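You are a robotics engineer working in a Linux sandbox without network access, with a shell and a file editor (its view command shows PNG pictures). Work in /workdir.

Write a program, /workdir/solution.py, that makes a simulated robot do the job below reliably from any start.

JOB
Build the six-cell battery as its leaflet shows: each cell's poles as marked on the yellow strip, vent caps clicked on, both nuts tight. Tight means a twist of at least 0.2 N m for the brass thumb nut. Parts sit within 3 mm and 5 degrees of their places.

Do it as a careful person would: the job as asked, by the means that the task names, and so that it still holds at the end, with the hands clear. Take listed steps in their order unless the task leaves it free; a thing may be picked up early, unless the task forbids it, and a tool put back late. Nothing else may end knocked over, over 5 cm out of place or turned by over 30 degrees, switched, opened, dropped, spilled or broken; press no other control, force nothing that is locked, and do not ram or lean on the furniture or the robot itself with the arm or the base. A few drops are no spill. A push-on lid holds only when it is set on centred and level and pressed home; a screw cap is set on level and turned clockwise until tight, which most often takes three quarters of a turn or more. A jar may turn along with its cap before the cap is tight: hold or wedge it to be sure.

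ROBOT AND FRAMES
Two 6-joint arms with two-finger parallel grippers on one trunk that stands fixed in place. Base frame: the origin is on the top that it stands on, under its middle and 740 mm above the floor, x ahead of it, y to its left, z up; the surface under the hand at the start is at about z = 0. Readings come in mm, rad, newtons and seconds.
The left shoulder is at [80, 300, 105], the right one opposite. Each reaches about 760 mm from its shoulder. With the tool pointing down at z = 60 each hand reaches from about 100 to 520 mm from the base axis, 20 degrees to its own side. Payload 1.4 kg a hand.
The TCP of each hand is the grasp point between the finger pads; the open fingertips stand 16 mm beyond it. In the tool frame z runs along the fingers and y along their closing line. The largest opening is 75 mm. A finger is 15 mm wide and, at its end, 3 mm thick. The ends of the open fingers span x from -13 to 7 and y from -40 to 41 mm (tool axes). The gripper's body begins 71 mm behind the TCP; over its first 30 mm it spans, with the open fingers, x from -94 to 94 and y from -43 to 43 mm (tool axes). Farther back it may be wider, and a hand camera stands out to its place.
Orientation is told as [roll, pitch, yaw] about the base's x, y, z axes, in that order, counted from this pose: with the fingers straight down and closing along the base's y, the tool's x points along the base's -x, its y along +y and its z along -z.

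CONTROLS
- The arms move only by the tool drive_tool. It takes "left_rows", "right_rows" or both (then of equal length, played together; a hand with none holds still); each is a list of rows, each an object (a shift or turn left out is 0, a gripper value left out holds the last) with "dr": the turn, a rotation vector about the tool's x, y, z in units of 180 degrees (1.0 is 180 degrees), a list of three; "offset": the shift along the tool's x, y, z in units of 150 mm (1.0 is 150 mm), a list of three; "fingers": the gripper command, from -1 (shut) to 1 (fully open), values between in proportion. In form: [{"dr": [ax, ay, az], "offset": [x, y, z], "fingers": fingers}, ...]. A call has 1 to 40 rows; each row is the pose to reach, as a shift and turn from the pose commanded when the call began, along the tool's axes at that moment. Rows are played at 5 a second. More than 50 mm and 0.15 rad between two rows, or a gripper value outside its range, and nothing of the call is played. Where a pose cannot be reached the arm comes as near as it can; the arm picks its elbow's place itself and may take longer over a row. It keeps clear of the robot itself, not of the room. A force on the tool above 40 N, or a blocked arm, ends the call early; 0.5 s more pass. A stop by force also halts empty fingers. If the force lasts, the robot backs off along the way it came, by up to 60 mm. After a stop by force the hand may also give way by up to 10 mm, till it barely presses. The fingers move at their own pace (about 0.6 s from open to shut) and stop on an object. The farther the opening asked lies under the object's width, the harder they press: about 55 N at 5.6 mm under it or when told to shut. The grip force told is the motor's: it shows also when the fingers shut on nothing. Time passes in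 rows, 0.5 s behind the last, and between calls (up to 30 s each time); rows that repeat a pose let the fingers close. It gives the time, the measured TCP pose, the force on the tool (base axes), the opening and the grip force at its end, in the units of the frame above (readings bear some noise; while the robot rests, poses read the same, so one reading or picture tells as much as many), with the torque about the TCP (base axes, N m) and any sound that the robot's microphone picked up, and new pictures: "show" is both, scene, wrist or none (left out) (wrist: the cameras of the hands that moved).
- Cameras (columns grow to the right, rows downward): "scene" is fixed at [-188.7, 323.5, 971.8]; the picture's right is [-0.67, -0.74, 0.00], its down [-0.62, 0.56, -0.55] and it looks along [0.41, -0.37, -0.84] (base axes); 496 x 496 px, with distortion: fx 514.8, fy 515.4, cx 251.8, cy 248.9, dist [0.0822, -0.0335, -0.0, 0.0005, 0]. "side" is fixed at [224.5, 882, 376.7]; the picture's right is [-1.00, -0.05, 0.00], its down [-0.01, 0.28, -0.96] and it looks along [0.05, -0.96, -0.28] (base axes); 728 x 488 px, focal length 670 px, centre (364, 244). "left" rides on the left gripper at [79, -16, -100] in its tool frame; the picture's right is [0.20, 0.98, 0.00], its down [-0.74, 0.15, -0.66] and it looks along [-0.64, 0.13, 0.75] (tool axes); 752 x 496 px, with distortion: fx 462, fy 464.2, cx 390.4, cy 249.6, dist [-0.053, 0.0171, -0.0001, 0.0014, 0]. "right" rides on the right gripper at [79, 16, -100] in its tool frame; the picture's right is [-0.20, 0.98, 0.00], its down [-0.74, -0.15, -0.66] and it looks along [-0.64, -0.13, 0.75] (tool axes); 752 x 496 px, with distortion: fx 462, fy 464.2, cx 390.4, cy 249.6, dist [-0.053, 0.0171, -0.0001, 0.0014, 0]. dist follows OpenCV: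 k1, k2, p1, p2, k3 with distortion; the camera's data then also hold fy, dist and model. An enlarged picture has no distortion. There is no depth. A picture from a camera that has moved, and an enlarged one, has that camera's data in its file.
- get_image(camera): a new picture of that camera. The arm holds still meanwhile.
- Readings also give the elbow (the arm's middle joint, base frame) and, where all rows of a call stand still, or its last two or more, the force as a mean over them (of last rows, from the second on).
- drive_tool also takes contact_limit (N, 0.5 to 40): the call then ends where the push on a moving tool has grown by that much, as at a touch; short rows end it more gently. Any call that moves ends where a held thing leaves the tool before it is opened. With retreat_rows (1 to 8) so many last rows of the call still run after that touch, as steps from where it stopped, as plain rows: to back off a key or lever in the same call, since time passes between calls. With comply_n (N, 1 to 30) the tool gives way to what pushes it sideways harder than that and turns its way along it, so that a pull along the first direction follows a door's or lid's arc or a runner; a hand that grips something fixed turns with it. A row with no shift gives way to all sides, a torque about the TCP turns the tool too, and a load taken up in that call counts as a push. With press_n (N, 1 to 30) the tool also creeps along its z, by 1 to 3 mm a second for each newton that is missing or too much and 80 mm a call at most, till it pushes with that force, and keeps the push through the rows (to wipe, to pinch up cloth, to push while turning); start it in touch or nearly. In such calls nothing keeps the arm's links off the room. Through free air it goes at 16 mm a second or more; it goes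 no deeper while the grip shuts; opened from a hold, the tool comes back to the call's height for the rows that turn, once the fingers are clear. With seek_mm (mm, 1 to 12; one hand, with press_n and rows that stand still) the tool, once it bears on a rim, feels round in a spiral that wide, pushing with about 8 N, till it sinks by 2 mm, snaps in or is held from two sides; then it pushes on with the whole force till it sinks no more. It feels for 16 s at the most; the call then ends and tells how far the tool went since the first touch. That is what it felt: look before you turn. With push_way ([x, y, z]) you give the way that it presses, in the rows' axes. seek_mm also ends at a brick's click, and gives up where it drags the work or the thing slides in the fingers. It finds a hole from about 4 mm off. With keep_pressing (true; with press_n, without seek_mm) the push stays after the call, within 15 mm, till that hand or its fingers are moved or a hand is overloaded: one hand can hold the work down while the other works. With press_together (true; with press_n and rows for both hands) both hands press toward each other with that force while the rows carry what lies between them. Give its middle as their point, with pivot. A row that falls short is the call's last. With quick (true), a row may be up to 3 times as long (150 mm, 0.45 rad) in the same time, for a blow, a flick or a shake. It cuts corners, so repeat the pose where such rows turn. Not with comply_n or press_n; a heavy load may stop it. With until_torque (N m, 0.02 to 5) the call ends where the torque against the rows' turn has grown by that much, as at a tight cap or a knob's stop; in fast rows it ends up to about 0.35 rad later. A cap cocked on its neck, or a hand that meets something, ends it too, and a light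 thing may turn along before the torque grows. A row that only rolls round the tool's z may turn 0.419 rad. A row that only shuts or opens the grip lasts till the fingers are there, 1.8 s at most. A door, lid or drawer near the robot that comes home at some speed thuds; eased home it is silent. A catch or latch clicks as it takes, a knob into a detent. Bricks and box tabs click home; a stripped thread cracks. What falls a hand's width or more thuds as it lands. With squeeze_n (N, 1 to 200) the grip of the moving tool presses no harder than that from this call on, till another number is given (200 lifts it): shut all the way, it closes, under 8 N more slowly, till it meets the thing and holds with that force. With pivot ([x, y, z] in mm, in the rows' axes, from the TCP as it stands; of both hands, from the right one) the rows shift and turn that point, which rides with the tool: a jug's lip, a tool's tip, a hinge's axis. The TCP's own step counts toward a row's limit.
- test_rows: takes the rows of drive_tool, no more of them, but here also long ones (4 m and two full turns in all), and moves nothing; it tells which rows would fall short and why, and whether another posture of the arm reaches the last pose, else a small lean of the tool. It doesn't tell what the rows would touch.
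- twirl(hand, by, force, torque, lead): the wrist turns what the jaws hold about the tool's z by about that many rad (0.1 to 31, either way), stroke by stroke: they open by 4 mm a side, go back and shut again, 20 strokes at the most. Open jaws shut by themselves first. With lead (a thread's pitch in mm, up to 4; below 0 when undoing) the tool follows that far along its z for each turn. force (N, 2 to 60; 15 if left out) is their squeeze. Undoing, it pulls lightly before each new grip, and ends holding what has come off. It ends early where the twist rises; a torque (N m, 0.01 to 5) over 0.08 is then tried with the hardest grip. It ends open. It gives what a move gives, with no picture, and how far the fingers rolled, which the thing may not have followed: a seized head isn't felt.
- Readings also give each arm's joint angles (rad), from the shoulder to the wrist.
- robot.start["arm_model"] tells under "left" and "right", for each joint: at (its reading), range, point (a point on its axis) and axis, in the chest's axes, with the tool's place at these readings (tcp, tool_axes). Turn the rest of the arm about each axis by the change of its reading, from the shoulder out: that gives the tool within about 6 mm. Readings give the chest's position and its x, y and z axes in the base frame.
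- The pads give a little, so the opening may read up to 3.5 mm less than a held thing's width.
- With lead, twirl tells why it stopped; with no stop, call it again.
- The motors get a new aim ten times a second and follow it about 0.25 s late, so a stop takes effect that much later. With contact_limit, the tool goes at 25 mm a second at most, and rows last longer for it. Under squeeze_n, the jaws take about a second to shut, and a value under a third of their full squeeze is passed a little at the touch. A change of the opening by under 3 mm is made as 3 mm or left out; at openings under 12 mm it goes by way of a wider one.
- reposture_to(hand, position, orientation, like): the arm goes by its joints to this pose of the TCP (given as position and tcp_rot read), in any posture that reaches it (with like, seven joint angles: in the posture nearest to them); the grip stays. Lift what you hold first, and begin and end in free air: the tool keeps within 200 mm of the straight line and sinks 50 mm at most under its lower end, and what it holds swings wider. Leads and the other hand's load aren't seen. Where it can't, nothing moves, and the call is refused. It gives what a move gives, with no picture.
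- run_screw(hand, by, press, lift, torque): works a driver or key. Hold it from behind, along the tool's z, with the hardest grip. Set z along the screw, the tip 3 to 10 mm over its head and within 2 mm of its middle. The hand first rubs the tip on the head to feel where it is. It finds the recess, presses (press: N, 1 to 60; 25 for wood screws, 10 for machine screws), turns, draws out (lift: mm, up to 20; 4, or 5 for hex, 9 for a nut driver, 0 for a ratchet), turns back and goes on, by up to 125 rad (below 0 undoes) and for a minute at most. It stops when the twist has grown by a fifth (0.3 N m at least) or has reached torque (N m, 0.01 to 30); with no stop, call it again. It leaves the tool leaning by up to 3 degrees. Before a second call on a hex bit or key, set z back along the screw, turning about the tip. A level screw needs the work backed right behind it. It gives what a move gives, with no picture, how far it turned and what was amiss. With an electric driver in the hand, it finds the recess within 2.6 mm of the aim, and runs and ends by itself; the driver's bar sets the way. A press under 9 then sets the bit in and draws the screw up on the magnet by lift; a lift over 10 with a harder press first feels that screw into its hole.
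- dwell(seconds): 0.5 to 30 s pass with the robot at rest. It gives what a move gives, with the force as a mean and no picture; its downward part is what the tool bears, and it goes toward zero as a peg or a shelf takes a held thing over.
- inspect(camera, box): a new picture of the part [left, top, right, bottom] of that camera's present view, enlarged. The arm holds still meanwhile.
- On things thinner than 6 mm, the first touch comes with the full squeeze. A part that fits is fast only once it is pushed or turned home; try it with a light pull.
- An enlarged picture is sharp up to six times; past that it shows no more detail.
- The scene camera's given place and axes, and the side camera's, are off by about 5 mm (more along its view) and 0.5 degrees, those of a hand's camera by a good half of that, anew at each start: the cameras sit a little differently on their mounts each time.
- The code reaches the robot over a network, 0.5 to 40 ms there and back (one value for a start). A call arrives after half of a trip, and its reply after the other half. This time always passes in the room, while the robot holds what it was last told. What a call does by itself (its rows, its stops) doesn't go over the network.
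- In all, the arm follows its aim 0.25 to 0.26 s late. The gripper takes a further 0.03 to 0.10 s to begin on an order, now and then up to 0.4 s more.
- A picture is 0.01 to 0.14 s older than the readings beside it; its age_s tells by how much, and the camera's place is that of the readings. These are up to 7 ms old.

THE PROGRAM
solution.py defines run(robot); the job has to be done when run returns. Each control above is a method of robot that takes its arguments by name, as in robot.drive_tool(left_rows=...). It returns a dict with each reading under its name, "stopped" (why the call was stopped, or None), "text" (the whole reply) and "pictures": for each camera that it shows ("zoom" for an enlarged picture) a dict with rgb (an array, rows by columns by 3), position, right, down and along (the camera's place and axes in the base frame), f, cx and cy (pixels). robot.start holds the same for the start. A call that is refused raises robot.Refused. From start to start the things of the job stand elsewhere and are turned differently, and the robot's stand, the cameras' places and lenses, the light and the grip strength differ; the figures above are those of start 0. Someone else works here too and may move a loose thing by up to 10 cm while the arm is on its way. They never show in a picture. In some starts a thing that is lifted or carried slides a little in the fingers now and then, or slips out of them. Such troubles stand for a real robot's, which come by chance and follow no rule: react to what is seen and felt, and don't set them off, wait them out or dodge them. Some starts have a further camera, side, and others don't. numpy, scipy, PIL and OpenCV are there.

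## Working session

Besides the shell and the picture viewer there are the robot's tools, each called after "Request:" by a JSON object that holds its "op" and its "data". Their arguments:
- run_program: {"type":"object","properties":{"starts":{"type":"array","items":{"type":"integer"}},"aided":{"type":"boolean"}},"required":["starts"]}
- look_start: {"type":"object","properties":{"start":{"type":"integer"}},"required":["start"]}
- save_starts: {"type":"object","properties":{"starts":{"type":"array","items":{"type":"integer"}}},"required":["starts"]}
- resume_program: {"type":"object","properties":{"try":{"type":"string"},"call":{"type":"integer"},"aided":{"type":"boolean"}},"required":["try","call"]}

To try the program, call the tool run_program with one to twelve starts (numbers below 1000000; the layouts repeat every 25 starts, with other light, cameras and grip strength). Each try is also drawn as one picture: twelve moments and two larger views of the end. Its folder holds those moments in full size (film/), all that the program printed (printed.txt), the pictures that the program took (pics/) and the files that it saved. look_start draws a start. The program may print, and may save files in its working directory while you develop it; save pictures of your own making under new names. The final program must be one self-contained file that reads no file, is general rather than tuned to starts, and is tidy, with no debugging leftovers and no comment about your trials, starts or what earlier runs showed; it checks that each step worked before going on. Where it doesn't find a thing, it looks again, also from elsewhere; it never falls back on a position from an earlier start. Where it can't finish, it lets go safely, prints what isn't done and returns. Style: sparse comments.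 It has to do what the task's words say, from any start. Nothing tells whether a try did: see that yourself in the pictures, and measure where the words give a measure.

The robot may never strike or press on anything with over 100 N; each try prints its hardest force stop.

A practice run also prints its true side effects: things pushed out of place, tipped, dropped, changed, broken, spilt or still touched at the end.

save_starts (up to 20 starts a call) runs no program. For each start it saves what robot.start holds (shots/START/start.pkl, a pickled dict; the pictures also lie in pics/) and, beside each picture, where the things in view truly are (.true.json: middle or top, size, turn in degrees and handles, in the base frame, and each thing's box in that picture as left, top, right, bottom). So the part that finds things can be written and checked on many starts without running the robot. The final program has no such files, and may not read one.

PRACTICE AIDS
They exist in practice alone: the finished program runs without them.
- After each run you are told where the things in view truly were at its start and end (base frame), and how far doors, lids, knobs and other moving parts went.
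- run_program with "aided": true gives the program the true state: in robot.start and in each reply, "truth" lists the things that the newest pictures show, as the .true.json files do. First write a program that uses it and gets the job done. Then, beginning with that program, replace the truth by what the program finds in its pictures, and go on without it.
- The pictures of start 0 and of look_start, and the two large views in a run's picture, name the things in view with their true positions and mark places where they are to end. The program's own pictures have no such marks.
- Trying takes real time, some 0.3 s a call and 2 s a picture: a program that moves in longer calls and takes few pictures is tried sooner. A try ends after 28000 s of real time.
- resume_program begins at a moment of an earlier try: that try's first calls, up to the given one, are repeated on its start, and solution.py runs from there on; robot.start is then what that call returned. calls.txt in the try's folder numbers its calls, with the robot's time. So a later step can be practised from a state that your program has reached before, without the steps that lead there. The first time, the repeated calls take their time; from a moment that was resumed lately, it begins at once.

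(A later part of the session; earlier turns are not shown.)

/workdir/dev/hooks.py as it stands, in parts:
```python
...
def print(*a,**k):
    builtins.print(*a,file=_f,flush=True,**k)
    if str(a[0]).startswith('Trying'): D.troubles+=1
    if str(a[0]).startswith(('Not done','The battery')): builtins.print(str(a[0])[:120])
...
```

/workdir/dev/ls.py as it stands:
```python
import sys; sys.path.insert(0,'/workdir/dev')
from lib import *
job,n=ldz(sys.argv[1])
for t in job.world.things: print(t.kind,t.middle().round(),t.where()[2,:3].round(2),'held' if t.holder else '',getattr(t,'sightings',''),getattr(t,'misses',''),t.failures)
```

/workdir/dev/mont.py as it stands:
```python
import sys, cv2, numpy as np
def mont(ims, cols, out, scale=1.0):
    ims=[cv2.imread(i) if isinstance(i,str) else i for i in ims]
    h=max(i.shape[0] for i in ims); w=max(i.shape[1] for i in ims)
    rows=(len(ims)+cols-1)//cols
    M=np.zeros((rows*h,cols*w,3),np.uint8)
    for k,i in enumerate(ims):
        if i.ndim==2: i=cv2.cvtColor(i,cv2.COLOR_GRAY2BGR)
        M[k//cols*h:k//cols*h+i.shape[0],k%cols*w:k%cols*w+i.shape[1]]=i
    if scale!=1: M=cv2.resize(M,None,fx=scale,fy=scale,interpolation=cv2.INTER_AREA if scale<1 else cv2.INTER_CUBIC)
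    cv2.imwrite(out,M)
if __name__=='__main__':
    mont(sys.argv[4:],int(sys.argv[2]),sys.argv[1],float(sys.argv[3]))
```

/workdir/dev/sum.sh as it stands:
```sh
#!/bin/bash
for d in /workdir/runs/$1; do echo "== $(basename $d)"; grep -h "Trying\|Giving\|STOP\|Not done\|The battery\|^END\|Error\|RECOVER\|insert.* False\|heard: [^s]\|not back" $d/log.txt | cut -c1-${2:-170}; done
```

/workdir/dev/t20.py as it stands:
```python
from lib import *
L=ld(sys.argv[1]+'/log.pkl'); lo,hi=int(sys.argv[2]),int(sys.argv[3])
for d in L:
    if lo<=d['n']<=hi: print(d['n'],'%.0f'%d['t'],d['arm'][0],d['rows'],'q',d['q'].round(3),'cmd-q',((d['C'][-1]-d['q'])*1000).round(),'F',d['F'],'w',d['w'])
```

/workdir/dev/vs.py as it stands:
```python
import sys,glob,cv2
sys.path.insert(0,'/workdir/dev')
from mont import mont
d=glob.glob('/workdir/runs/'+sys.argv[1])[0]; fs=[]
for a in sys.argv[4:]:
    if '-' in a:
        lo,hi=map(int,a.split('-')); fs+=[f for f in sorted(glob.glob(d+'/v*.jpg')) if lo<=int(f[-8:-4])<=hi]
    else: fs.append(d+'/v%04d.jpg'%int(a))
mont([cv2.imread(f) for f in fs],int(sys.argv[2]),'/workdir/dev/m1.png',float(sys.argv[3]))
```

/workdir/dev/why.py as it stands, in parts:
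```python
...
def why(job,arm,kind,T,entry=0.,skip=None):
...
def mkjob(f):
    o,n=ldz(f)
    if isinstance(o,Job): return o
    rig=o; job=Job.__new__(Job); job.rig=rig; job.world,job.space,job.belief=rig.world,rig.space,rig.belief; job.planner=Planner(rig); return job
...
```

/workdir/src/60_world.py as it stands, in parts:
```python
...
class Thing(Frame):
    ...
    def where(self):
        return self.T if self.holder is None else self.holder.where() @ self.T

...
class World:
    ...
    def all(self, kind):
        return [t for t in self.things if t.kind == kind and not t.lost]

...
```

```bash
cd /workdir; dev/sum.sh '032*' 200; grep -h "wring\|SCREW" runs/032_start104/log.txt | cut -c1-150 | head -70
```

```text
== 032_start104
   STOP 179 stopped in row 6 (left hand): the held thing left the tool; the commanded pose is now the measured one
Trying again: the left arm was stopped: stopped in row 6 (left hand): the held thing left the tool; the commanded pose is now the measured one
RECOVER 179 340.7 [('left', array([518., 176., 188.]), 0.0)]
  insert 241-249 0.3s cell 2 False off [ 7.38 36.49  2.1   0.71] rel [-5.06  5.35 36.5 ] F [ 2.6 -2.1  5.7] q [-0.8   0.44  1.28  1.03 -0.36 -0.7 ]
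The battery is built.
END 1096 1884.6 real 2425
== 032_start105
Trying again: the fingers missed the cap
RECOVER 355 523.0 [('right', array([ 593., -232.,   16.]), 0.0)]
Trying again: no cap can be brought to its place
RECOVER 388 563.6 [('right', array([ 558., -223.,  204.]), 40.5)]
Trying again: no cap can be brought to its place
RECOVER 392 573.9 [('right', array([ 580., -177.,  207.]), 40.5)]
Trying again: no cap can be brought to its place
RECOVER 396 579.1 [('right', array([ 612., -320.,  195.]), 40.5)]
Trying again: no cap can be brought to its place
RECOVER 400 584.6 [('right', array([ 463., -217.,  192.]), 40.5)]
Trying again: no cap can be brought to its place
RECOVER 404 593.6 [('right', array([505., -94., 198.]), 40.5)]
Trying again: no cap can be brought to its place
RECOVER 408 598.7 [('right', array([ 447., -211.,  185.]), 40.5)]
Trying again: no cap can be brought to its place
RECOVER 412 604.4 [('right', array([ 577., -233.,  265.]), 40.5)]
Trying again: no cap can be brought to its place
RECOVER 416 610.2 [('right', array([ 470., -225.,  218.]), 40.5)]
Trying again: no cap can be brought to its place
RECOVER 424 632.7 [('right', array([ 553., -221.,  201.]), 40.5)]
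    if D.n>D.most or D.troubles>D.patience: raise SystemError('too long')
SystemError: too long
END 426 635.0 real 602
== 032_start106
Trying again: no cover can be brought to its place
RECOVER 492 695.7 [('right', array([ 327., -281.,  207.]), 40.2)]
Trying again: no cover can be brought to its place
RECOVER 497 708.5 [('right', array([ 373., -201.,  218.]), 40.2)]
Trying again: no cover can be brought to its place
RECOVER 502 721.1 [('right', array([ 512., -252.,  196.]), 40.2)]
Trying again: no cover can be brought to its place
RECOVER 507 733.5 [('right', array([ 302., -199.,  196.]), 40.2)]
Trying again: no cover can be brought to its place
RECOVER 512 748.3 [('right', array([ 349., -514.,  198.]), 40.2)]
Trying again: no cover can be brought to its place
RECOVER 517 761.7 [('right', array([ 435., -310.,  222.]), 40.2)]
Trying again: no cover can be brought to its place
RECOVER 522 774.4 [('right', array([ 342., -393.,  239.]), 40.2)]
Trying again: no cover can be brought to its place
RECOVER 527 786.9 [('right', array([ 429., -457.,  200.]), 40.2)]
Trying again: no cover can be brought to its place
RECOVER 532 799.4 [('right', array([ 496., -369.,  235.]), 40.2)]
Giving up: no cover can be brought to its place
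RECOVER 537 815.8 [('right', array([ 409., -210.,  227.]), 40.2)]
Not done: the cover is not in place; thumb nut 1 is not in place; thumb nut 2 is not in place; thumb nut 1 is not tight; thumb nut 2 is not tight
END 542 824.5 real 827
== 032_start107
The battery is built.
END 882 1488.2 real 1847
SCREW thumb nut 1 0.6 719 1181.3
  wring 726-731 0.1s torque 0.09 h 5.08 [9]
  wring 734-739 0.1s torque 0.10 h 4.51 [10]
  wring 740-745 0.1s torque 0.09 h 4.02 [9]
  wring 746-751 0.1s torque 0.08 h 3.54 [8]
  wring 752-757 0.1s torque 0.07 h 3.12 [7]
  wring 758-763 0.1s torque 0.11 h 2.56 [11]
  wring 764-769 0.1s torque 0.09 h 2.13 [9]
  wring 770-775 0.0s torque 0.06 h 1.69 [6]
  wring 776-781 0.1s torque 0.09 h 1.27 [9]
  wring 782-791 0.1s torque 0.06 h 0.85 [6 8 9 8 6]
  wring 792-801 0.1s torque 0.10 h 0.37 [ 6  6  8 10 10]
SCREW thumb nut 2 None 803 1391.3
  wring 810-815 0.1s torque 0.06 h 5.27 [6]
  wring 817-822 0.1s torque 0.05 h 4.78 [5]
  wring 823-828 0.0s torque 0.07 h 4.22 [7]
  wring 829-834 0.0s torque 0.08 h 3.70 [8]
  wring 835-840 0.1s torque 0.07 h 3.22 [7]
  wring 841-846 0.1s torque 0.04 h 2.81 [4]
  wring 847-852 0.1s torque 0.08 h 2.47 [8]
  wring 853-858 0.1s torque 0.02 h 2.09 [2]
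  wring 860-865 0.1s torque 0.08 h 1.60 [8]
  wring 866-871 0.1s torque 0.04 h 1.14 [4]
  wring 872-882 0.1s torque 0.04 h 0.79 [5 8 6 3 5 4]
  wring 883-893 0.1s torque 0.04 h 0.26 [9 5 9 8 7 4]
  wring 895-905 0.1s torque 0.06 h -0.10 [5 8 5 4 6 6]
  wring 906-931 0.1s torque 0.41 h -0.46 [12 14 17 22 24 26 27 28 28 31 33 33 33 35 36 38 41 42 41 41]
  wring 932-947 0.1s torque 0.54 h -0.35 [33 37 43 43 42 38 46 48 41 48 51 56]
SCREW thumb nut 1 None 948 1711.6
  wring 956-998 0.2s torque 0.24 h 0.38 [19 16 19 21 19 21 19 20 19 21 21 26 20 22 19 26 25 26 25 26 21 20 27 27 24 23 25 21 29 22 24 30 19 31 22 25 2
  wring 1000-1056 0.2s torque 0.34 h -0.09 [28 19 27 27 20 29 28 27 28 24 27 27 30 29 36 27 29 34 26 31 27 32 31 30 32 34 36 34 35 36 38 39 36 39 40 3
  wring 1057-1078 0.1s torque 0.50 h -0.09 [33 39 41 42 38 46 41 50 43 47 51 46 47 51 50 48 49 51]
SCREW thumb nut 2 None 1079 1855.9
  wring 1087-1092 0.0s torque 0.73 h -0.52 [65 81]
```

```bash
cd /workdir; grep -v "^   look\|^   settle" runs/032_start105/log.txt | cut -c1-200 | sed -n '1,110p' | grep -v found; sed -n '/^ADVANCE 3[34]/,/^RECOVER 355/p' runs/032_start105/log.txt | cut -c1-170 | tail -22
```

```text
ADVANCE 36 t=67 cpu=12 done 0 things 22
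  choose 36-36 0.4s cost 1.4 right cell at [263. -58.] -> ['cell 1', 'cell 3', 'cell 5']
  hold 42-42 0.0s w 31.7 q [0.75 0.04 1.95 0.91 0.46 1.1 ]
  take 36-44 1.1s w 31.7 in hand [40.82 -0.08 74.34] [-0.5   0.   -0.87]
  insert 48-56 0.5s cell 3 True off [0.71 0.25 0.35 0.04] rel [-0.61 -0.36  0.25] F [1.5 2.4 4.3] q [ 0.8   0.29  1.63  0.82 -0.39 -0.71]
  check 59-61 0.2s cell 3 off [1.19 0.68 0.22 0.07] rel [0.18 1.17 0.68]
ADVANCE 61 t=103 cpu=15 done 1 things 22
  choose 61-61 0.3s cost 1.4 right cell at [102. 106.] -> ['cell 1', 'cell 5']
  hold 69-69 0.0s w 51.7 q [1.46 0.21 1.78 0.61 0.06 0.14]
  take 61-71 0.9s w 51.7 in hand [39.44  0.57 72.7 ] [-0.5  -0.   -0.86]
  insert 75-86 0.4s cell 5 True off [0.74 0.48 0.25 0.15] rel [-0.59 -0.46  0.48] F [3.6 3.6 1. ] q [0.79 0.53 1.3  0.91 0.35 0.74]
  check 89-91 0.2s cell 5 off [ 0.22 -0.    0.11  0.07] rel [-0.12  0.18 -0.  ]
ADVANCE 91 t=143 cpu=18 done 2 things 22
  choose 91-91 0.2s cost 4.3 left cell at [387. 367.] -> ['cell 1']
  hold 99-99 0.0s w 31.7 q [ 0.41  0.01  2.11  0.61 -0.66 -0.9 ]
  take 91-101 1.1s w 31.7 in hand [58.17 -0.95 59.25] [-0.72  0.01 -0.7 ]
  insert 105-127 0.7s cell 1 True off [0.79 0.74 0.27 0.88] rel [-0.16 -0.77  0.74] F [ 1.  -4.1  0.9] q [-1.05  0.74  1.05  0.97  0.68  0.87]
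  check 130-132 0.2s cell 1 off [0.86 0.61 0.08 0.16] rel [0.61 0.61 0.61]
ADVANCE 132 t=198 cpu=21 done 3 things 22
  choose 132-132 0.3s cost 2.2 left cell at [393. 224.] -> ['cell 2', 'cell 4', 'cell 6']
  hold 138-138 0.0s w 51.7 q [-0.31  0.13  1.89  0.83  0.38  0.73]
  take 132-140 1.0s w 51.7 in hand [40.45  0.51 73.73] [-0.5  -0.01 -0.87]
  route 142-142 0.4s margin 5
  insert 144-150 0.5s cell 6 True off [1.93 0.13 0.41 0.26] rel [-0.66  1.82  0.13] F [ 2.5 -0.2  3.5] q [-0.45  0.28  1.65  1.02 -0.48 -1.08]
  check 153-155 0.2s cell 6 off [ 0.3  -0.1   0.53  0.35] rel [-0.3  -0.05 -0.1 ]
ADVANCE 155 t=236 cpu=24 done 4 things 22
  choose 155-155 0.2s cost 5.2 left cell at [254. 244.] -> ['cell 2', 'cell 4']
  hold 164-164 0.0s w 51.7 q [-0.47 -0.22  2.19  1.21  0.52  1.45]
  take 155-166 0.9s w 51.7 in hand [39.4   0.41 74.85] [-0.5  -0.   -0.87]
  insert 170-180 0.4s cell 2 True off [1.54 0.9  0.42 0.63] rel [-1.51  0.28  0.9 ] F [ 4.1 -3.6  0.6] q [-0.78  0.65  1.12  1.05 -0.38 -0.74]
  check 183-185 0.2s cell 2 off [0.35 0.55 0.45 0.46] rel [ 0.01 -0.35  0.55]
ADVANCE 185 t=282 cpu=26 done 5 things 22
  choose 185-185 2.6s cost 7.9 left cell at [480. 281.] -> [('a free spot', 120.0, 10.0, 0)]
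  hold 193-193 0.0s w 31.7 q [-0.11  0.39  1.56  0.83  0.31  0.53]
  take 185-195 0.6s w 31.7 in hand [40.59 -0.93 73.74] [-0.51  0.01 -0.86]
  check 203-205 0.3s a free spot off [0. 0. 0. 0.] rel [0. 0. 0.]
ADVANCE 205 t=317 cpu=30 done 5 things 22
  choose 205-205 0.1s cost 4.0 right cell at [120.  10.] -> ['cell 4']
  hold 212-212 0.0s w 51.7 q [1.25 0.07 1.91 0.97 0.48 1.23]
  take 205-214 0.9s w 51.7 in hand [40.83  0.48 73.64] [-0.5  -0.01 -0.87]
  insert 218-225 0.5s cell 4 True off [0.59 0.46 0.24 0.13] rel [-0.53 -0.26  0.46] F [3.4 1.5 1. ] q [0.72 0.42 1.46 0.89 0.38 0.82]
  check 228-230 0.2s cell 4 off [ 0.52 -0.25  0.12  0.03] rel [ 0.29 -0.43 -0.25]
ADVANCE 230 t=357 cpu=33 done 6 things 22
  choose 230-230 2.1s cost 2.6 right cap at [ 495. -314.] -> ['vent cap 1', 'vent cap 2', 'vent cap 3', 'vent cap 4', 'vent cap 5', 'vent cap 6']
  hold 237-237 0.0s w 14.6 q [-0.01  0.51  1.6   0.66 -0.01  0.07]
  take 230-239 0.9s w 14.6 in hand [ 4.41  0.06 19.84] [-0.35 -0.   -0.94]
   SOUND 255 heard: snap
  insert 243-256 0.2s vent cap 3 True off [0.93 0.65 1.99 0.  ] rel [-0.69  0.62  0.65] F [0.1 0.9 1.4] q [ 0.76  0.43  1.31  1.14 -0.25 -0.61]
  check 259-261 0.2s vent cap 3 off [0.51 1.31 1.17 0.  ] rel [0.16 0.48 1.31]
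ADVANCE 261 t=396 cpu=37 done 7 things 22
  choose 261-261 1.7s cost 2.7 right cap at [ 287. -261.] -> ['vent cap 1', 'vent cap 2', 'vent cap 4', 'vent cap 5', 'vent cap 6']
  hold 269-269 0.0s w 14.4 q [ 0.37 -0.13  2.38  0.8  -0.51 -1.38]
  take 261-271 1.1s w 14.4 in hand [ 6.35  0.05 17.89] [-0.48 -0.   -0.88]
   SOUND 284 heard: snap
  insert 275-285 0.3s vent cap 1 True off [1.32 0.4  2.57 0.  ] rel [-0.41  1.26  0.41] F [-1.6 -2.2 -0.9] q [ 0.62  0.13  1.72  0.9  -0.3  -0.51]
  check 288-290 0.3s vent cap 1 off [0.7  1.2  0.92 0.  ] rel [-0.04  0.7   1.2 ]
ADVANCE 290 t=435 cpu=41 done 8 things 22
  choose 290-290 1.4s cost 2.7 right cap at [142. -76.] -> ['vent cap 2', 'vent cap 4', 'vent cap 5', 'vent cap 6']
  hold 296-296 0.0s w 14.6 q [ 1.08 -0.21  2.44  0.63  0.39  0.98]
  take 290-298 1.0s w 14.6 in hand [ 6.07  0.07 19.56] [-0.46  0.   -0.89]
   SOUND 310 heard: snap
  insert 302-311 0.2s vent cap 4 True off [ 1.48 -0.17  1.1   0.  ] rel [-1.19  0.87 -0.17] F [-1.1 -3.  -3. ] q [ 0.87  0.48  1.25  1.11 -0.38 -0.82]
  check 314-316 0.2s vent cap 4 off [0.33 0.8  0.9  0.  ] rel [ 0.01 -0.33  0.8 ]
ADVANCE 316 t=471 cpu=45 done 9 things 22
  choose 316-316 1.1s cost 2.8 right cap at [ 269. -134.] -> ['vent cap 2', 'vent cap 5', 'vent cap 6']
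  hold 323-323 0.0s w 14.6 q [ 0.8  -0.14  2.39  0.52 -0.36 -0.72]
  take 316-325 1.6s w 14.6 in hand [ 5.9   0.06 20.44] [-0.46 -0.   -0.89]
   SOUND 342 heard: snap
  insert 329-343 0.3s vent cap 5 True off [0.29 0.05 2.49 0.  ] rel [ 0.11 -0.27  0.05] F [1.3 2.3 1.4] q [ 0.94  0.64  1.    1.21 -0.41 -0.8 ]
  check 346-348 0.3s vent cap 5 off [0.45 1.03 0.16 0.  ] rel [0.04 0.45 1.03]
ADVANCE 348 t=510 cpu=49 done 10 things 22
  choose 348-348 0.6s cost 3.3 right cap at [ 599. -228.] -> ['vent cap 2', 'vent cap 6']
Trying again: the fingers missed the cap
RECOVER 355 523.0 [('right', array([ 593., -232.,   16.]), 0.0)]
   forget cap [ 598.27 -227.6    -0.01]
ADVANCE 359 t=528 cpu=51 done 10 things 22
  choose 359-359 0.5s cost 7.0 right cap at [ 141. -286.] -> ['vent cap 2', 'vent cap 6']
  hold 367-367 0.0s w 14.6 q [-0.18 -0.26  2.55  1.08  0.06 -0.35]
  take 359-369 0.9s w 14.6 in hand [-1.9   0.06 20.12] [ 0.25 -0.   -0.97]
   SOUND 379 heard: snap
  insert 373-380 0.2s vent cap 2 True off [2.58 0.7  1.72 0.  ] rel [ 2.24 -1.29  0.7 ] F [-1.7 -1.2  2.5] q [ 0.41  0.48  1.33  1.38  0.24 -1.42]
  check 383-386 0.5s vent cap 2 off [ 0. -0.  0.  0.] rel [ 0.  0. -0.]
ADVANCE 386 t=560 cpu=54 done 11 things 22
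  choose 386-386 0.2s none
  choose 386-386 0.2s none
  choose 386-386 0.2s none
Trying again: no cap can be brought to its place
ADVANCE 348 t=510 cpu=49 done 10 things 22
  choose 348-348 0.6s cost 3.3 right cap at [ 599. -228.] -> ['vent cap 2', 'vent cap 6']
   look 350 W cov=81 lin=86 lin=96 cap=79
   look 352 W lin=86 cap=82
   settle 352 1 [-0.8  0.3 -5.5  0.1  1.  -0. ] -> [-0.2  0.6 -3.9  0.1  0.7  0.2] True
   settle 354 0 [ 1.2 -0.4  0.3  0.1  0.1  0. ] -> [ 1.2 -0.4  0.3  0.1  0.1  0. ] True
Trying again: the fingers missed the cap
RECOVER 355 523.0 [('right', array([ 593., -232.,   16.]), 0.0)]
```

View /workdir/runs/032_start105/film.png

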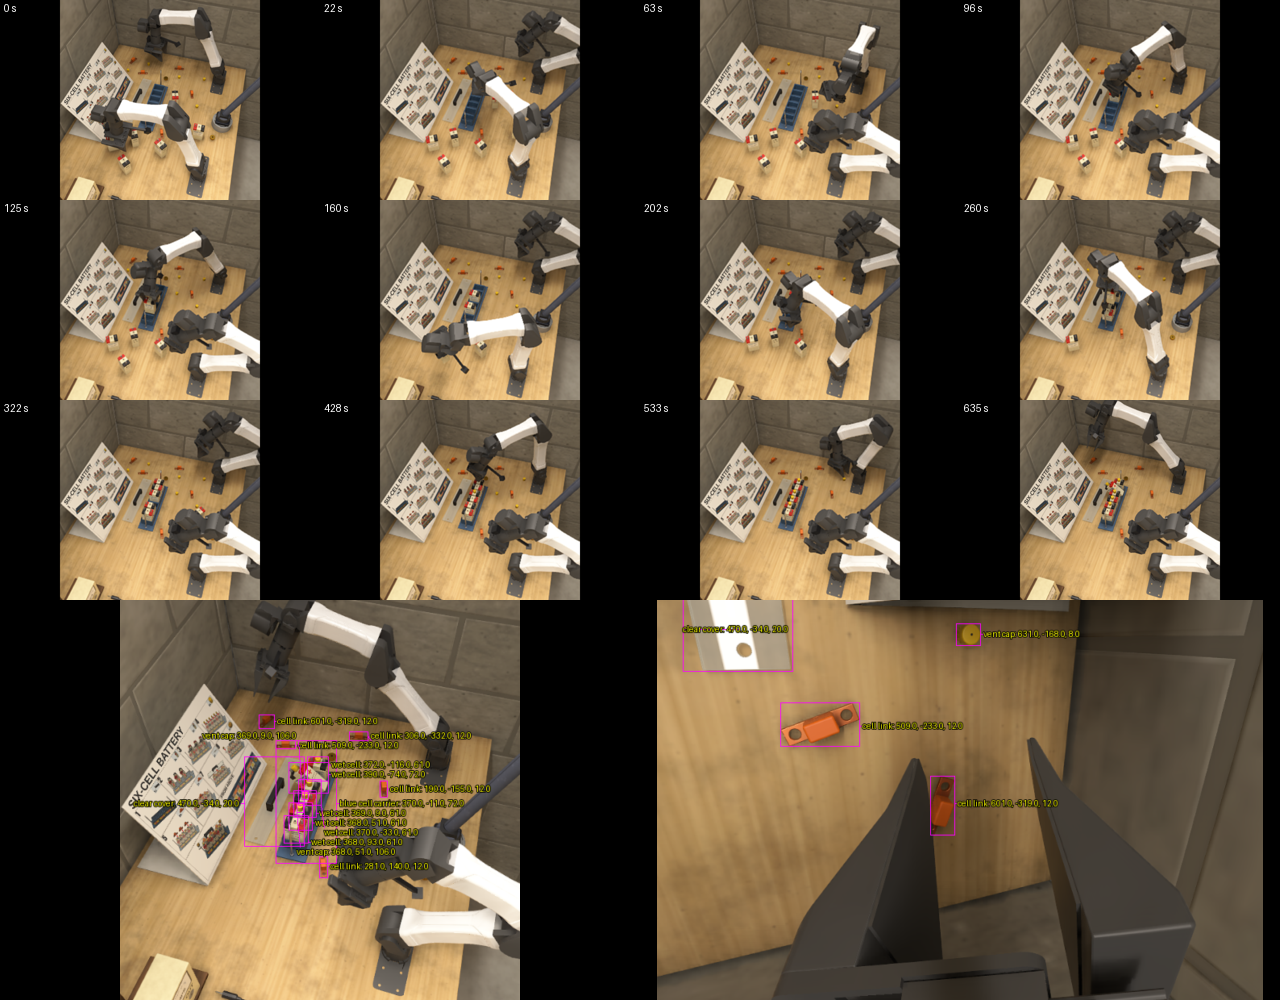

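```bash
cd /workdir; python3 dev/vs.py 032_start105 3 0.7 350-388; (cd dev; python3 t20.py ../runs/032_start105 368 388) | cut -c1-200; sed -n '/^ADVANCE 359/,/^ADVANCE 386/p' runs/032_start105/log.txt | cut -c1-170
```

```text
368 542 r 7 q [-0.19 -0.36  2.37  1.37  0.06 -0.35] cmd-q [ -3.  -3. -15.   4.  -3.   6.] F [-0.9  0.6 -2.3] w 14.6
370 545 r 14 q [ 0.41  0.39  1.21  1.49  0.23 -1.46] cmd-q [ 2. 12. -3.  1. 17. -2.] F [-2.6 -2.5 -2.2] w 14.6
372 548 r 6 q [ 0.41  0.44  1.33  1.39  0.23 -1.46] cmd-q [  7.   3.  16. -13.   4.  -7.] F [1.2 0.3 1.7] w 14.6
374 549 r 2 q [ 0.41  0.45  1.33  1.39  0.24 -1.43] cmd-q [ 3. 20.  7. -5. 10.  9.] F [0.1 0.  1.5] w 14.6
376 551 r 7 q [ 0.41  0.47  1.33  1.39  0.24 -1.43] cmd-q [ 2. 24.  8. -4.  8.  4.] F [-0.8 -0.8  1.3] w 14.6
377 552 r 2 q [ 0.41  0.47  1.33  1.39  0.23 -1.43] cmd-q [ -2.  41.  25. -18. -55.   5.] F [-1.2 -1.   6.6] w 14.6
378 552 r 2 q [ 0.41  0.48  1.33  1.39  0.23 -1.43] cmd-q [ -3.  59.  39. -27. -99.   2.] F [-1.5 -0.2 10.4] w 14.6
379 553 r 2 q [ 0.41  0.48  1.33  1.38  0.23 -1.43] cmd-q [  -5.   77.   49.  -30. -129.    2.] F [-1.6 -1.2 15.9] w 14.6
380 554 r 2 q [ 0.41  0.47  1.33  1.39  0.24 -1.42] cmd-q [ -2.  10.   8.  -7. -12.   1.] F [-1.7 -1.2  2.5] w 14.6
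381 555 r 1 q [ 0.41  0.47  1.33  1.39  0.24 -1.42] cmd-q [-3.  8.  3. -5. -2.  3.] F [-2.3 -1.8 -0.3] w 14.6
382 556 r 2 q [ 0.41  0.47  1.33  1.39  0.24 -1.42] cmd-q [-3.  8.  4. -7. -3.  3.] F [-4.  -1.2 -0.7] w 17.3
383 558 r 5 q [ 0.41  0.5   1.25  1.46  0.23 -1.42] cmd-q [ -6. -47.  11. -12.   3.   5.] F [ 3.1  2.1 -2.7] w 17.5
385 560 r 6 q [ 0.4   0.46  1.24  1.48  0.23 -1.42] cmd-q [ -9. -38. -19.   3.   5.   5.] F [ 0.5  0.5 -4. ] w 17.5
387 564 r 11 q [-0.01  0.75  0.59  1.41  0.28 -1.34] cmd-q [ -3.  11.   7. -14.  13.   9.] F [-4.8  0.4 -2.6] w 40.5
ADVANCE 359 t=528 cpu=51 done 10 things 22
  choose 359-359 0.5s cost 7.0 right cap at [ 141. -286.] -> ['vent cap 2', 'vent cap 6']
   look 361 W lin=63 cap=87
   look 363 W cap=89
   settle 363 1 [ 3.5 -0.7  1.2 -0.1 -1.4 -0. ] -> [-2.4  0.2  0.2  0.3  1.5 -0. ] True
   settle 365 1 [ 2.9 -0.2  0.9 -0.2 -1.  -0.1] -> [-0.4 -0.5 -0.6  0.5  0.4  1.8] True
  hold 367-367 0.0s w 14.6 q [-0.18 -0.26  2.55  1.08  0.06 -0.35]
   look 369 W lin=70 cap=73
  take 359-369 0.9s w 14.6 in hand [-1.9   0.06 20.12] [ 0.25 -0.   -0.97]
   look 371 W car=75 cov=87 cel=86 cel=93 cel=89 lin=94 cap=88
   look 373 W car=53 cov=93 cel=89 cap=80
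   settle 373 1 [-1.6  1.  -4.3  0.3 -0.8  0.1] -> [-0.2 -0.3  0.2 -0.3 -1.3 -1.7] True
   look 375 W car=69 cov=95 cel=86 cap=66
   settle 375 0 [-0.1 -0.3 -0.2 -0.2 -1.4 -1.7] -> [-0.1 -0.3 -0.2 -0.2 -1.4 -1.7] True
   SOUND 379 heard: snap
  insert 373-380 0.2s vent cap 2 True off [2.58 0.7  1.72 0.  ] rel [ 2.24 -1.29  0.7 ] F [-1.7 -1.2  2.5] q [ 0.41  0.48  1.33  1.38  0.24 -1.42]
   look 384 W car!32 cov=94 cel!39 cap=55
   look 386 W car=55 cov=92 cel!36 cap!15
  check 383-386 0.5s vent cap 2 off [ 0. -0.  0.  0.] rel [ 0.  0. -0.]
ADVANCE 386 t=560 cpu=54 done 11 things 22
```

View /workdir/dev/m1.png

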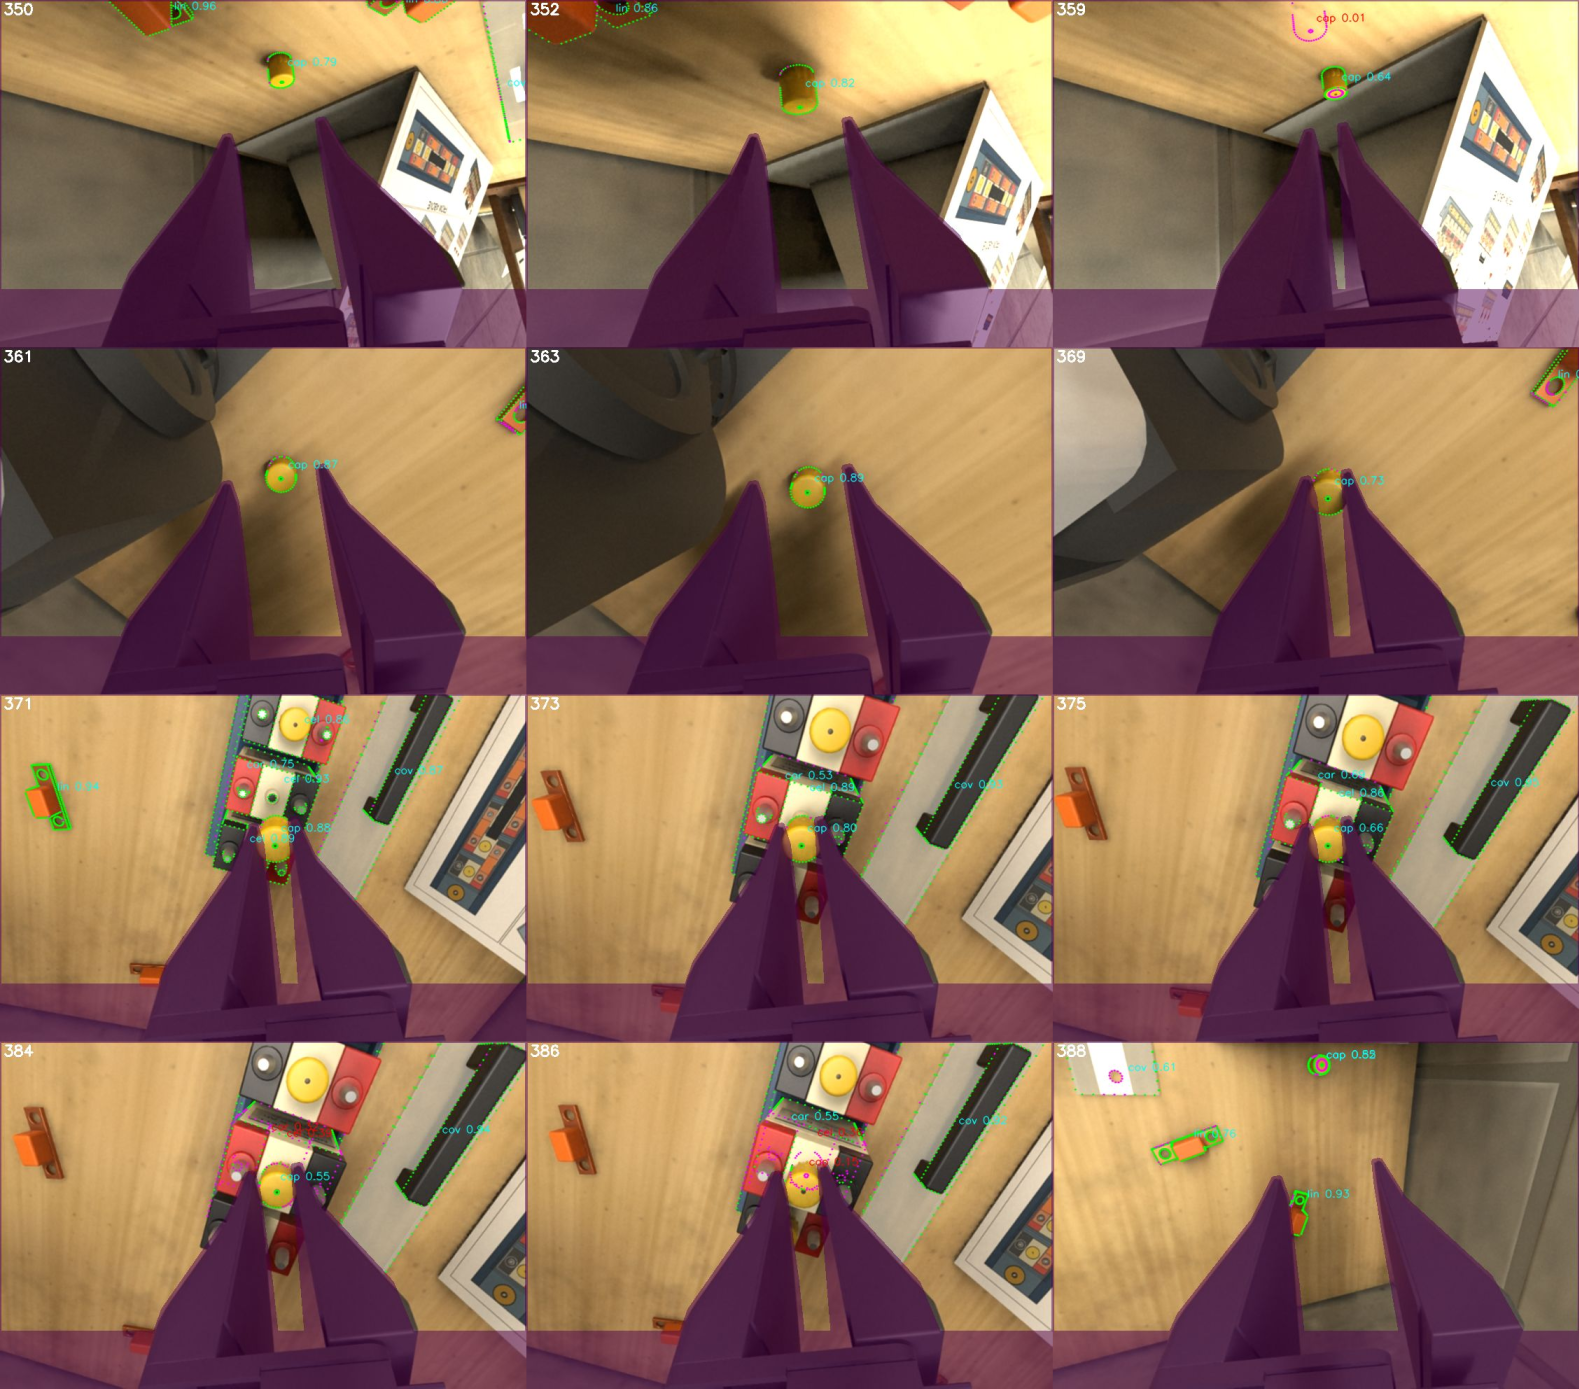

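```bash
cd /workdir/dev; python3 ls.py ../runs/032_start105/job0386.pkl | grep "cap\|leaf"; python3 ls.py ../runs/032_start105/job0424.pkl | grep "cap\|leaf"; python3 why.py ../runs/032_start105/job0424.pkl cap 631 -168 | awk '$0!~/lean \[inf/' | head -60; grep "found\|forget" ../runs/032_start105/log.txt | tail
```

```text
leaflet [616.  58. 132.] [-0.5   0.    0.87]  5 0 0
cap [ 369. -117.  107.] [ 0.   -0.01  1.  ] held 11 0 0
cap [367. -33. 107.] [0.02 0.   1.  ] held 15 0 0
cap [367.   8. 107.] [-0.01  0.01  1.  ] held 12 0 0
cap [369. -75. 106.] [ 0. -0.  1.] held 10 1 0
cap [366.  51. 107.] [ 0. -0.  1.] held 11 0 0
cap [ 628. -171.    8.] [-0. -0.  1.]  1 0 0
leaflet [615.  58. 132.] [-0.5   0.    0.87]  5 0 0
cap [ 369. -117.  107.] [ 0.   -0.01  1.  ] held 13 0 0
cap [367. -34. 107.] [0.02 0.   1.  ] held 15 0 0
cap [367.   8. 107.] [-0.01  0.01  1.  ] held 12 0 0
cap [369. -75. 106.] [ 0. -0.  1.] held 10 1 9
cap [366.  50. 107.] [ 0. -0.  1.] held 11 0 0
cap [ 629. -170.    8.] [ 0. -0.  1.]  16 0 9
[ 628.87 -169.92   -0.01] [array([538.3 ,  57.71,   0.02])]
right 0 w 16 th 28 room 0.09 [ 0.25  1.14  0.52  1.   -0.14 -0.21] lean [0. 0. 2. 2. 3. 4.] gap -35.7 6
right 0 w 16 th 34 room 0.47 [ 0.26  0.94  0.93  0.68 -0.16 -0.2 ] lean [0. 0. 0. 0. 0. 0.] gap -31.2 6
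right 0 w 16 th 39 room 0.77 [ 0.27  0.85  1.14  0.48 -0.19 -0.19] lean [0. 0. 0. 0. 0. 0.] gap -29.7 6
right 0 w 16 th 43 room 1.00 [ 0.28  0.79  1.28  0.33 -0.2  -0.19] lean [0. 0. 0. 0. 0. 0.] gap -29.7 6
right 1 w 16 th 28 room 0.07 [0.21 1.16 0.48 1.02 0.13 0.3 ] lean [0. 2. 2. 3. 3. 4.] gap -29.0 6
right 1 w 16 th 34 room 0.45 [0.2  0.95 0.91 0.7  0.16 0.29] lean [0. 0. 0. 0. 0. 0.] gap -29.7 6
right 1 w 16 th 39 room 0.74 [0.19 0.86 1.12 0.5  0.19 0.28] lean [0. 0. 0. 0. 0. 0.] gap -29.5 6
right 1 w 16 th 43 room 0.97 [0.19 0.8  1.26 0.35 0.21 0.27] lean [0. 0. 0. 0. 0. 0.] gap -28.7 6
right 2 w 16 th 34 room -0.00 [0.16 1.28 0.24 1.21 0.44 0.82] lean [2. 2. 3. 3. 4. 6.] gap -29.7 6
right 2 w 16 th 39 room 0.22 [0.13 1.07 0.7  0.91 0.51 0.81] lean [0. 0. 0. 0. 2. 3.] gap -28.1 6
right 2 w 16 th 43 room 0.39 [0.12 0.99 0.87 0.77 0.56 0.8 ] lean [0. 0. 0. 0. 0. 0.] gap -22.0 6
right 11 w 16 th 34 room 0.08 [ 0.31  1.16  0.5   1.05 -0.45 -0.72] lean [0. 0. 2. 3. 3. 4.] gap -48.0 clutter
right 11 w 16 th 39 room 0.31 [ 0.33  1.02  0.79  0.82 -0.52 -0.71] lean [0. 0. 0. 0. 0. 2.] gap -48.0 clutter
right 11 w 16 th 43 room 0.49 [ 0.35  0.95  0.95  0.68 -0.57 -0.7 ] lean [0. 0. 0. 0. 0. 0.] gap -48.0 clutter
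   found cap [ 140. -286.] z 8 up [0. 0. 1.] 0.89 call 14
   found cell [253. 244.] z 53 up [0. 0. 1.] 0.73 call 15
   found cap [ 269. -134.] z 8 up [ 0. -0.  1.] 0.88 call 23
   found link [279. 140.] z 11 up [-0. -0.  1.] 0.83 call 32
   found cell [102. 105.] z 53 up [-0.  0.  1.] 0.79 call 34
   found nut [29. 94.] z 8 up [ 0. -0.  1.] 0.87 call 34
   forget cap [ 598.27 -227.6    -0.01]
   found cap [ 628. -171.] z 8 up [-0. -0.  1.] 0.86 call 359
   forget nut [ 358.6  -225.41   -0.04]
   found nut [ 358. -226.] z 8 up [-0. -0.  1.] 0.90 call 422
```

```bash
cd /workdir/dev; python3 ls.py ../runs/032_start106/job0492.pkl | grep "cov\|leaf\|carr\|nut"; python3 why.py ../runs/032_start106/job0492.pkl cover 464 -300; python3 - <<'E'
from why import *
job=mkjob('../runs/032_start106/job0492.pkl'); p=job.steps[5][0]; t=job.world.all('cover')[0]
print('place')
why(job,job.rig.arms[1],'cover',p.where(),p.entry,t)
E
```

```text
leaflet [ 613. -332.  132.] [-0.5   0.    0.87]  4 0 0
carrier [ 353. -278.   72.] [ 0. -0.  1.]  89 0 0
cover [ 459. -312.   19.] [-0. -0.  1.]  90 0 1
nut [ 128. -160.    8.] [0. 0. 1.]  3 0 0
nut [ 278. -680.    8.] [-0.  0.  1.]  15 0 0
[ 458.6  -312.34   -0.01] [array([ 535.95, -332.98,   -0.04])]
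right 0 w 15 th -50 room 0.13 [ 0.38  0.92  1.24  1.41 -0.81  1.02] lean [0. 0. 0. 2. 4. 6.] gap -18.0 clutter
right 0 w 15 th -40 room 0.24 [ 0.35  0.82  1.31  1.3  -0.66  1.13] lean [0. 0. 0. 0. 0. 2.] gap -18.0 clutter
right 0 w 15 th -30 room 0.30 [ 0.3   0.73  1.37  1.23 -0.51  1.23] lean [0. 0. 0. 0. 0. 0.] gap -28.0 clutter
right 0 w 15 th -20 room 0.35 [ 0.25  0.66  1.4   1.19 -0.35  1.31] lean [0. 0. 0. 0. 0. 0.] gap -20.0 clutter
right 0 w 15 th -10 room 0.37 [ 0.18  0.61  1.43  1.16 -0.18  1.38] lean [0. 0. 0. 0. 0. 0.] gap 16.9 table
right 0 w 15 th -0 room 0.38 [ 0.11  0.57  1.44  1.15 -0.01  1.46] lean [0. 0. 0. 0. 0. 0.] gap 16.9 table
right 0 w 15 th 10 room 0.37 [0.03 0.56 1.44 1.17 0.17 1.53] lean [0. 0. 0. 0. 0. 0.] gap 16.9 table
right 0 w 15 th 20 room 0.34 [-0.04  0.57  1.42  1.2   0.34  1.62] lean [0. 0. 0. 0. 0. 0.] gap 16.9 table
right 0 w 15 th 30 room 0.29 [-0.12  0.6   1.39  1.25  0.51  1.71] lean [0. 0. 0. 0. 0. 2.] gap 16.9 table
right 0 w 15 th 40 room 0.21 [-0.19  0.66  1.35  1.33  0.67  1.82] lean [0. 0. 0. 0. 2. 4.] gap 16.9 table
right 1 w 15 th -50 room 0.09 [-0.37  0.94  1.2   1.44  0.78 -1.03] lean [0. 0. 2. 3. 6. 7.] gap 6.9 table
right 1 w 15 th -40 room 0.21 [-0.34  0.84  1.28  1.33  0.63 -1.14] lean [0. 0. 0. 0. 2. 3.] gap 16.9 table
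right 1 w 15 th -30 room 0.28 [-0.29  0.75  1.33  1.25  0.48 -1.24] lean [0. 0. 0. 0. 0. 2.] gap 16.9 table
right 1 w 15 th -20 room 0.33 [-0.24  0.67  1.38  1.2   0.32 -1.32] lean [0. 0. 0. 0. 0. 0.] gap 16.9 table
right 1 w 15 th -10 room 0.37 [-0.17  0.62  1.41  1.17  0.16 -1.4 ] lean [0. 0. 0. 0. 0. 0.] gap 16.9 table
right 1 w 15 th -0 room 0.38 [-0.1   0.58  1.43  1.15 -0.02 -1.47] lean [0. 0. 0. 0. 0. 0.] gap 16.9 table
right 1 w 15 th 10 room 0.38 [-0.03  0.56  1.43  1.16 -0.19 -1.54] lean [0. 0. 0. 0. 0. 0.] gap 16.9 table
right 1 w 15 th 20 room 0.35 [ 0.05  0.57  1.42  1.18 -0.37 -1.62] lean [0. 0. 0. 0. 0. 0.] gap 16.9 table
right 1 w 15 th 30 room 0.31 [ 0.12  0.6   1.4   1.23 -0.54 -1.71] lean [0. 0. 0. 0. 0. 0.] gap 16.9 table
right 1 w 15 th 40 room 0.24 [ 0.19  0.65  1.36  1.3  -0.7  -1.82] lean [0. 0. 0. 0. 2. 3.] gap 16.9 table
place
right 0 w 15 th -50 room -0.03 [-0.4   0.35  1.67  1.56  0.78 -1.04] lean [ 4.  7. 10. 15. 18. 21.] gap 4.8 7
right 0 w 15 th -40 room 0.03 [-0.35  0.27  1.65  1.51  0.64 -1.17] lean [ 2.  4.  6. 10. 15. 18.] gap 11.6 7
right 0 w 15 th -30 room 0.06 [-0.29  0.21  1.63  1.48  0.49 -1.28] lean [ 0.  2.  4.  9. 12. 15.] gap 12.0 7
right 0 w 15 th -20 room 0.07 [-0.22  0.17  1.6   1.47  0.32 -1.38] lean [ 0.  2.  4.  7. 10. 15.] gap 12.2 7
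right 0 w 15 th -10 room 0.06 [-0.13  0.14  1.58  1.47  0.16 -1.48] lean [ 0.  2.  4.  7. 10. 15.] gap 12.6 7
right 0 w 15 th -0 room 0.05 [-0.03  0.13  1.55  1.49 -0.02 -1.58] lean [ 0.  3.  4.  9. 12. 15.] gap 13.1 7
right 0 w 15 th 10 room 0.00 [ 0.07  0.15  1.51  1.53 -0.19 -1.68] lean [ 3.  4.  7. 10. 15. 18.] gap 12.6 7
right 1 w 15 th -20 room -0.04 [ 0.42  0.29  1.46  1.58 -0.32  1.09] lean [ 4.  7. 10. 15. 18. 21.] gap 10.4 7
right 1 w 15 th -10 room 0.00 [ 0.34  0.23  1.47  1.53 -0.17  1.19] lean [ 3.  4.  7. 10. 15. 18.] gap 11.6 7
right 1 w 15 th -0 room 0.04 [ 0.25  0.18  1.5   1.5  -0.01  1.28] lean [ 0.  3.  6.  9. 12. 15.] gap 11.9 7
right 1 w 15 th 10 room 0.05 [0.15 0.14 1.51 1.49 0.16 1.38] lean [ 0.  3.  4.  7. 10. 15.] gap 12.6 7
right 1 w 15 th 20 room 0.05 [0.05 0.13 1.53 1.49 0.34 1.48] lean [ 0.  3.  4.  7. 10. 15.] gap 13.1 7
right 1 w 15 th 30 room 0.02 [-0.05  0.14  1.54  1.51  0.51  1.59] lean [ 2.  4.  6.  9. 12. 15.] gap 12.8 7
right 1 w 15 th 40 room -0.02 [-0.14  0.16  1.55  1.56  0.68  1.72] lean [ 3.  6.  9. 12. 15. 18.] gap 11.7 7
```

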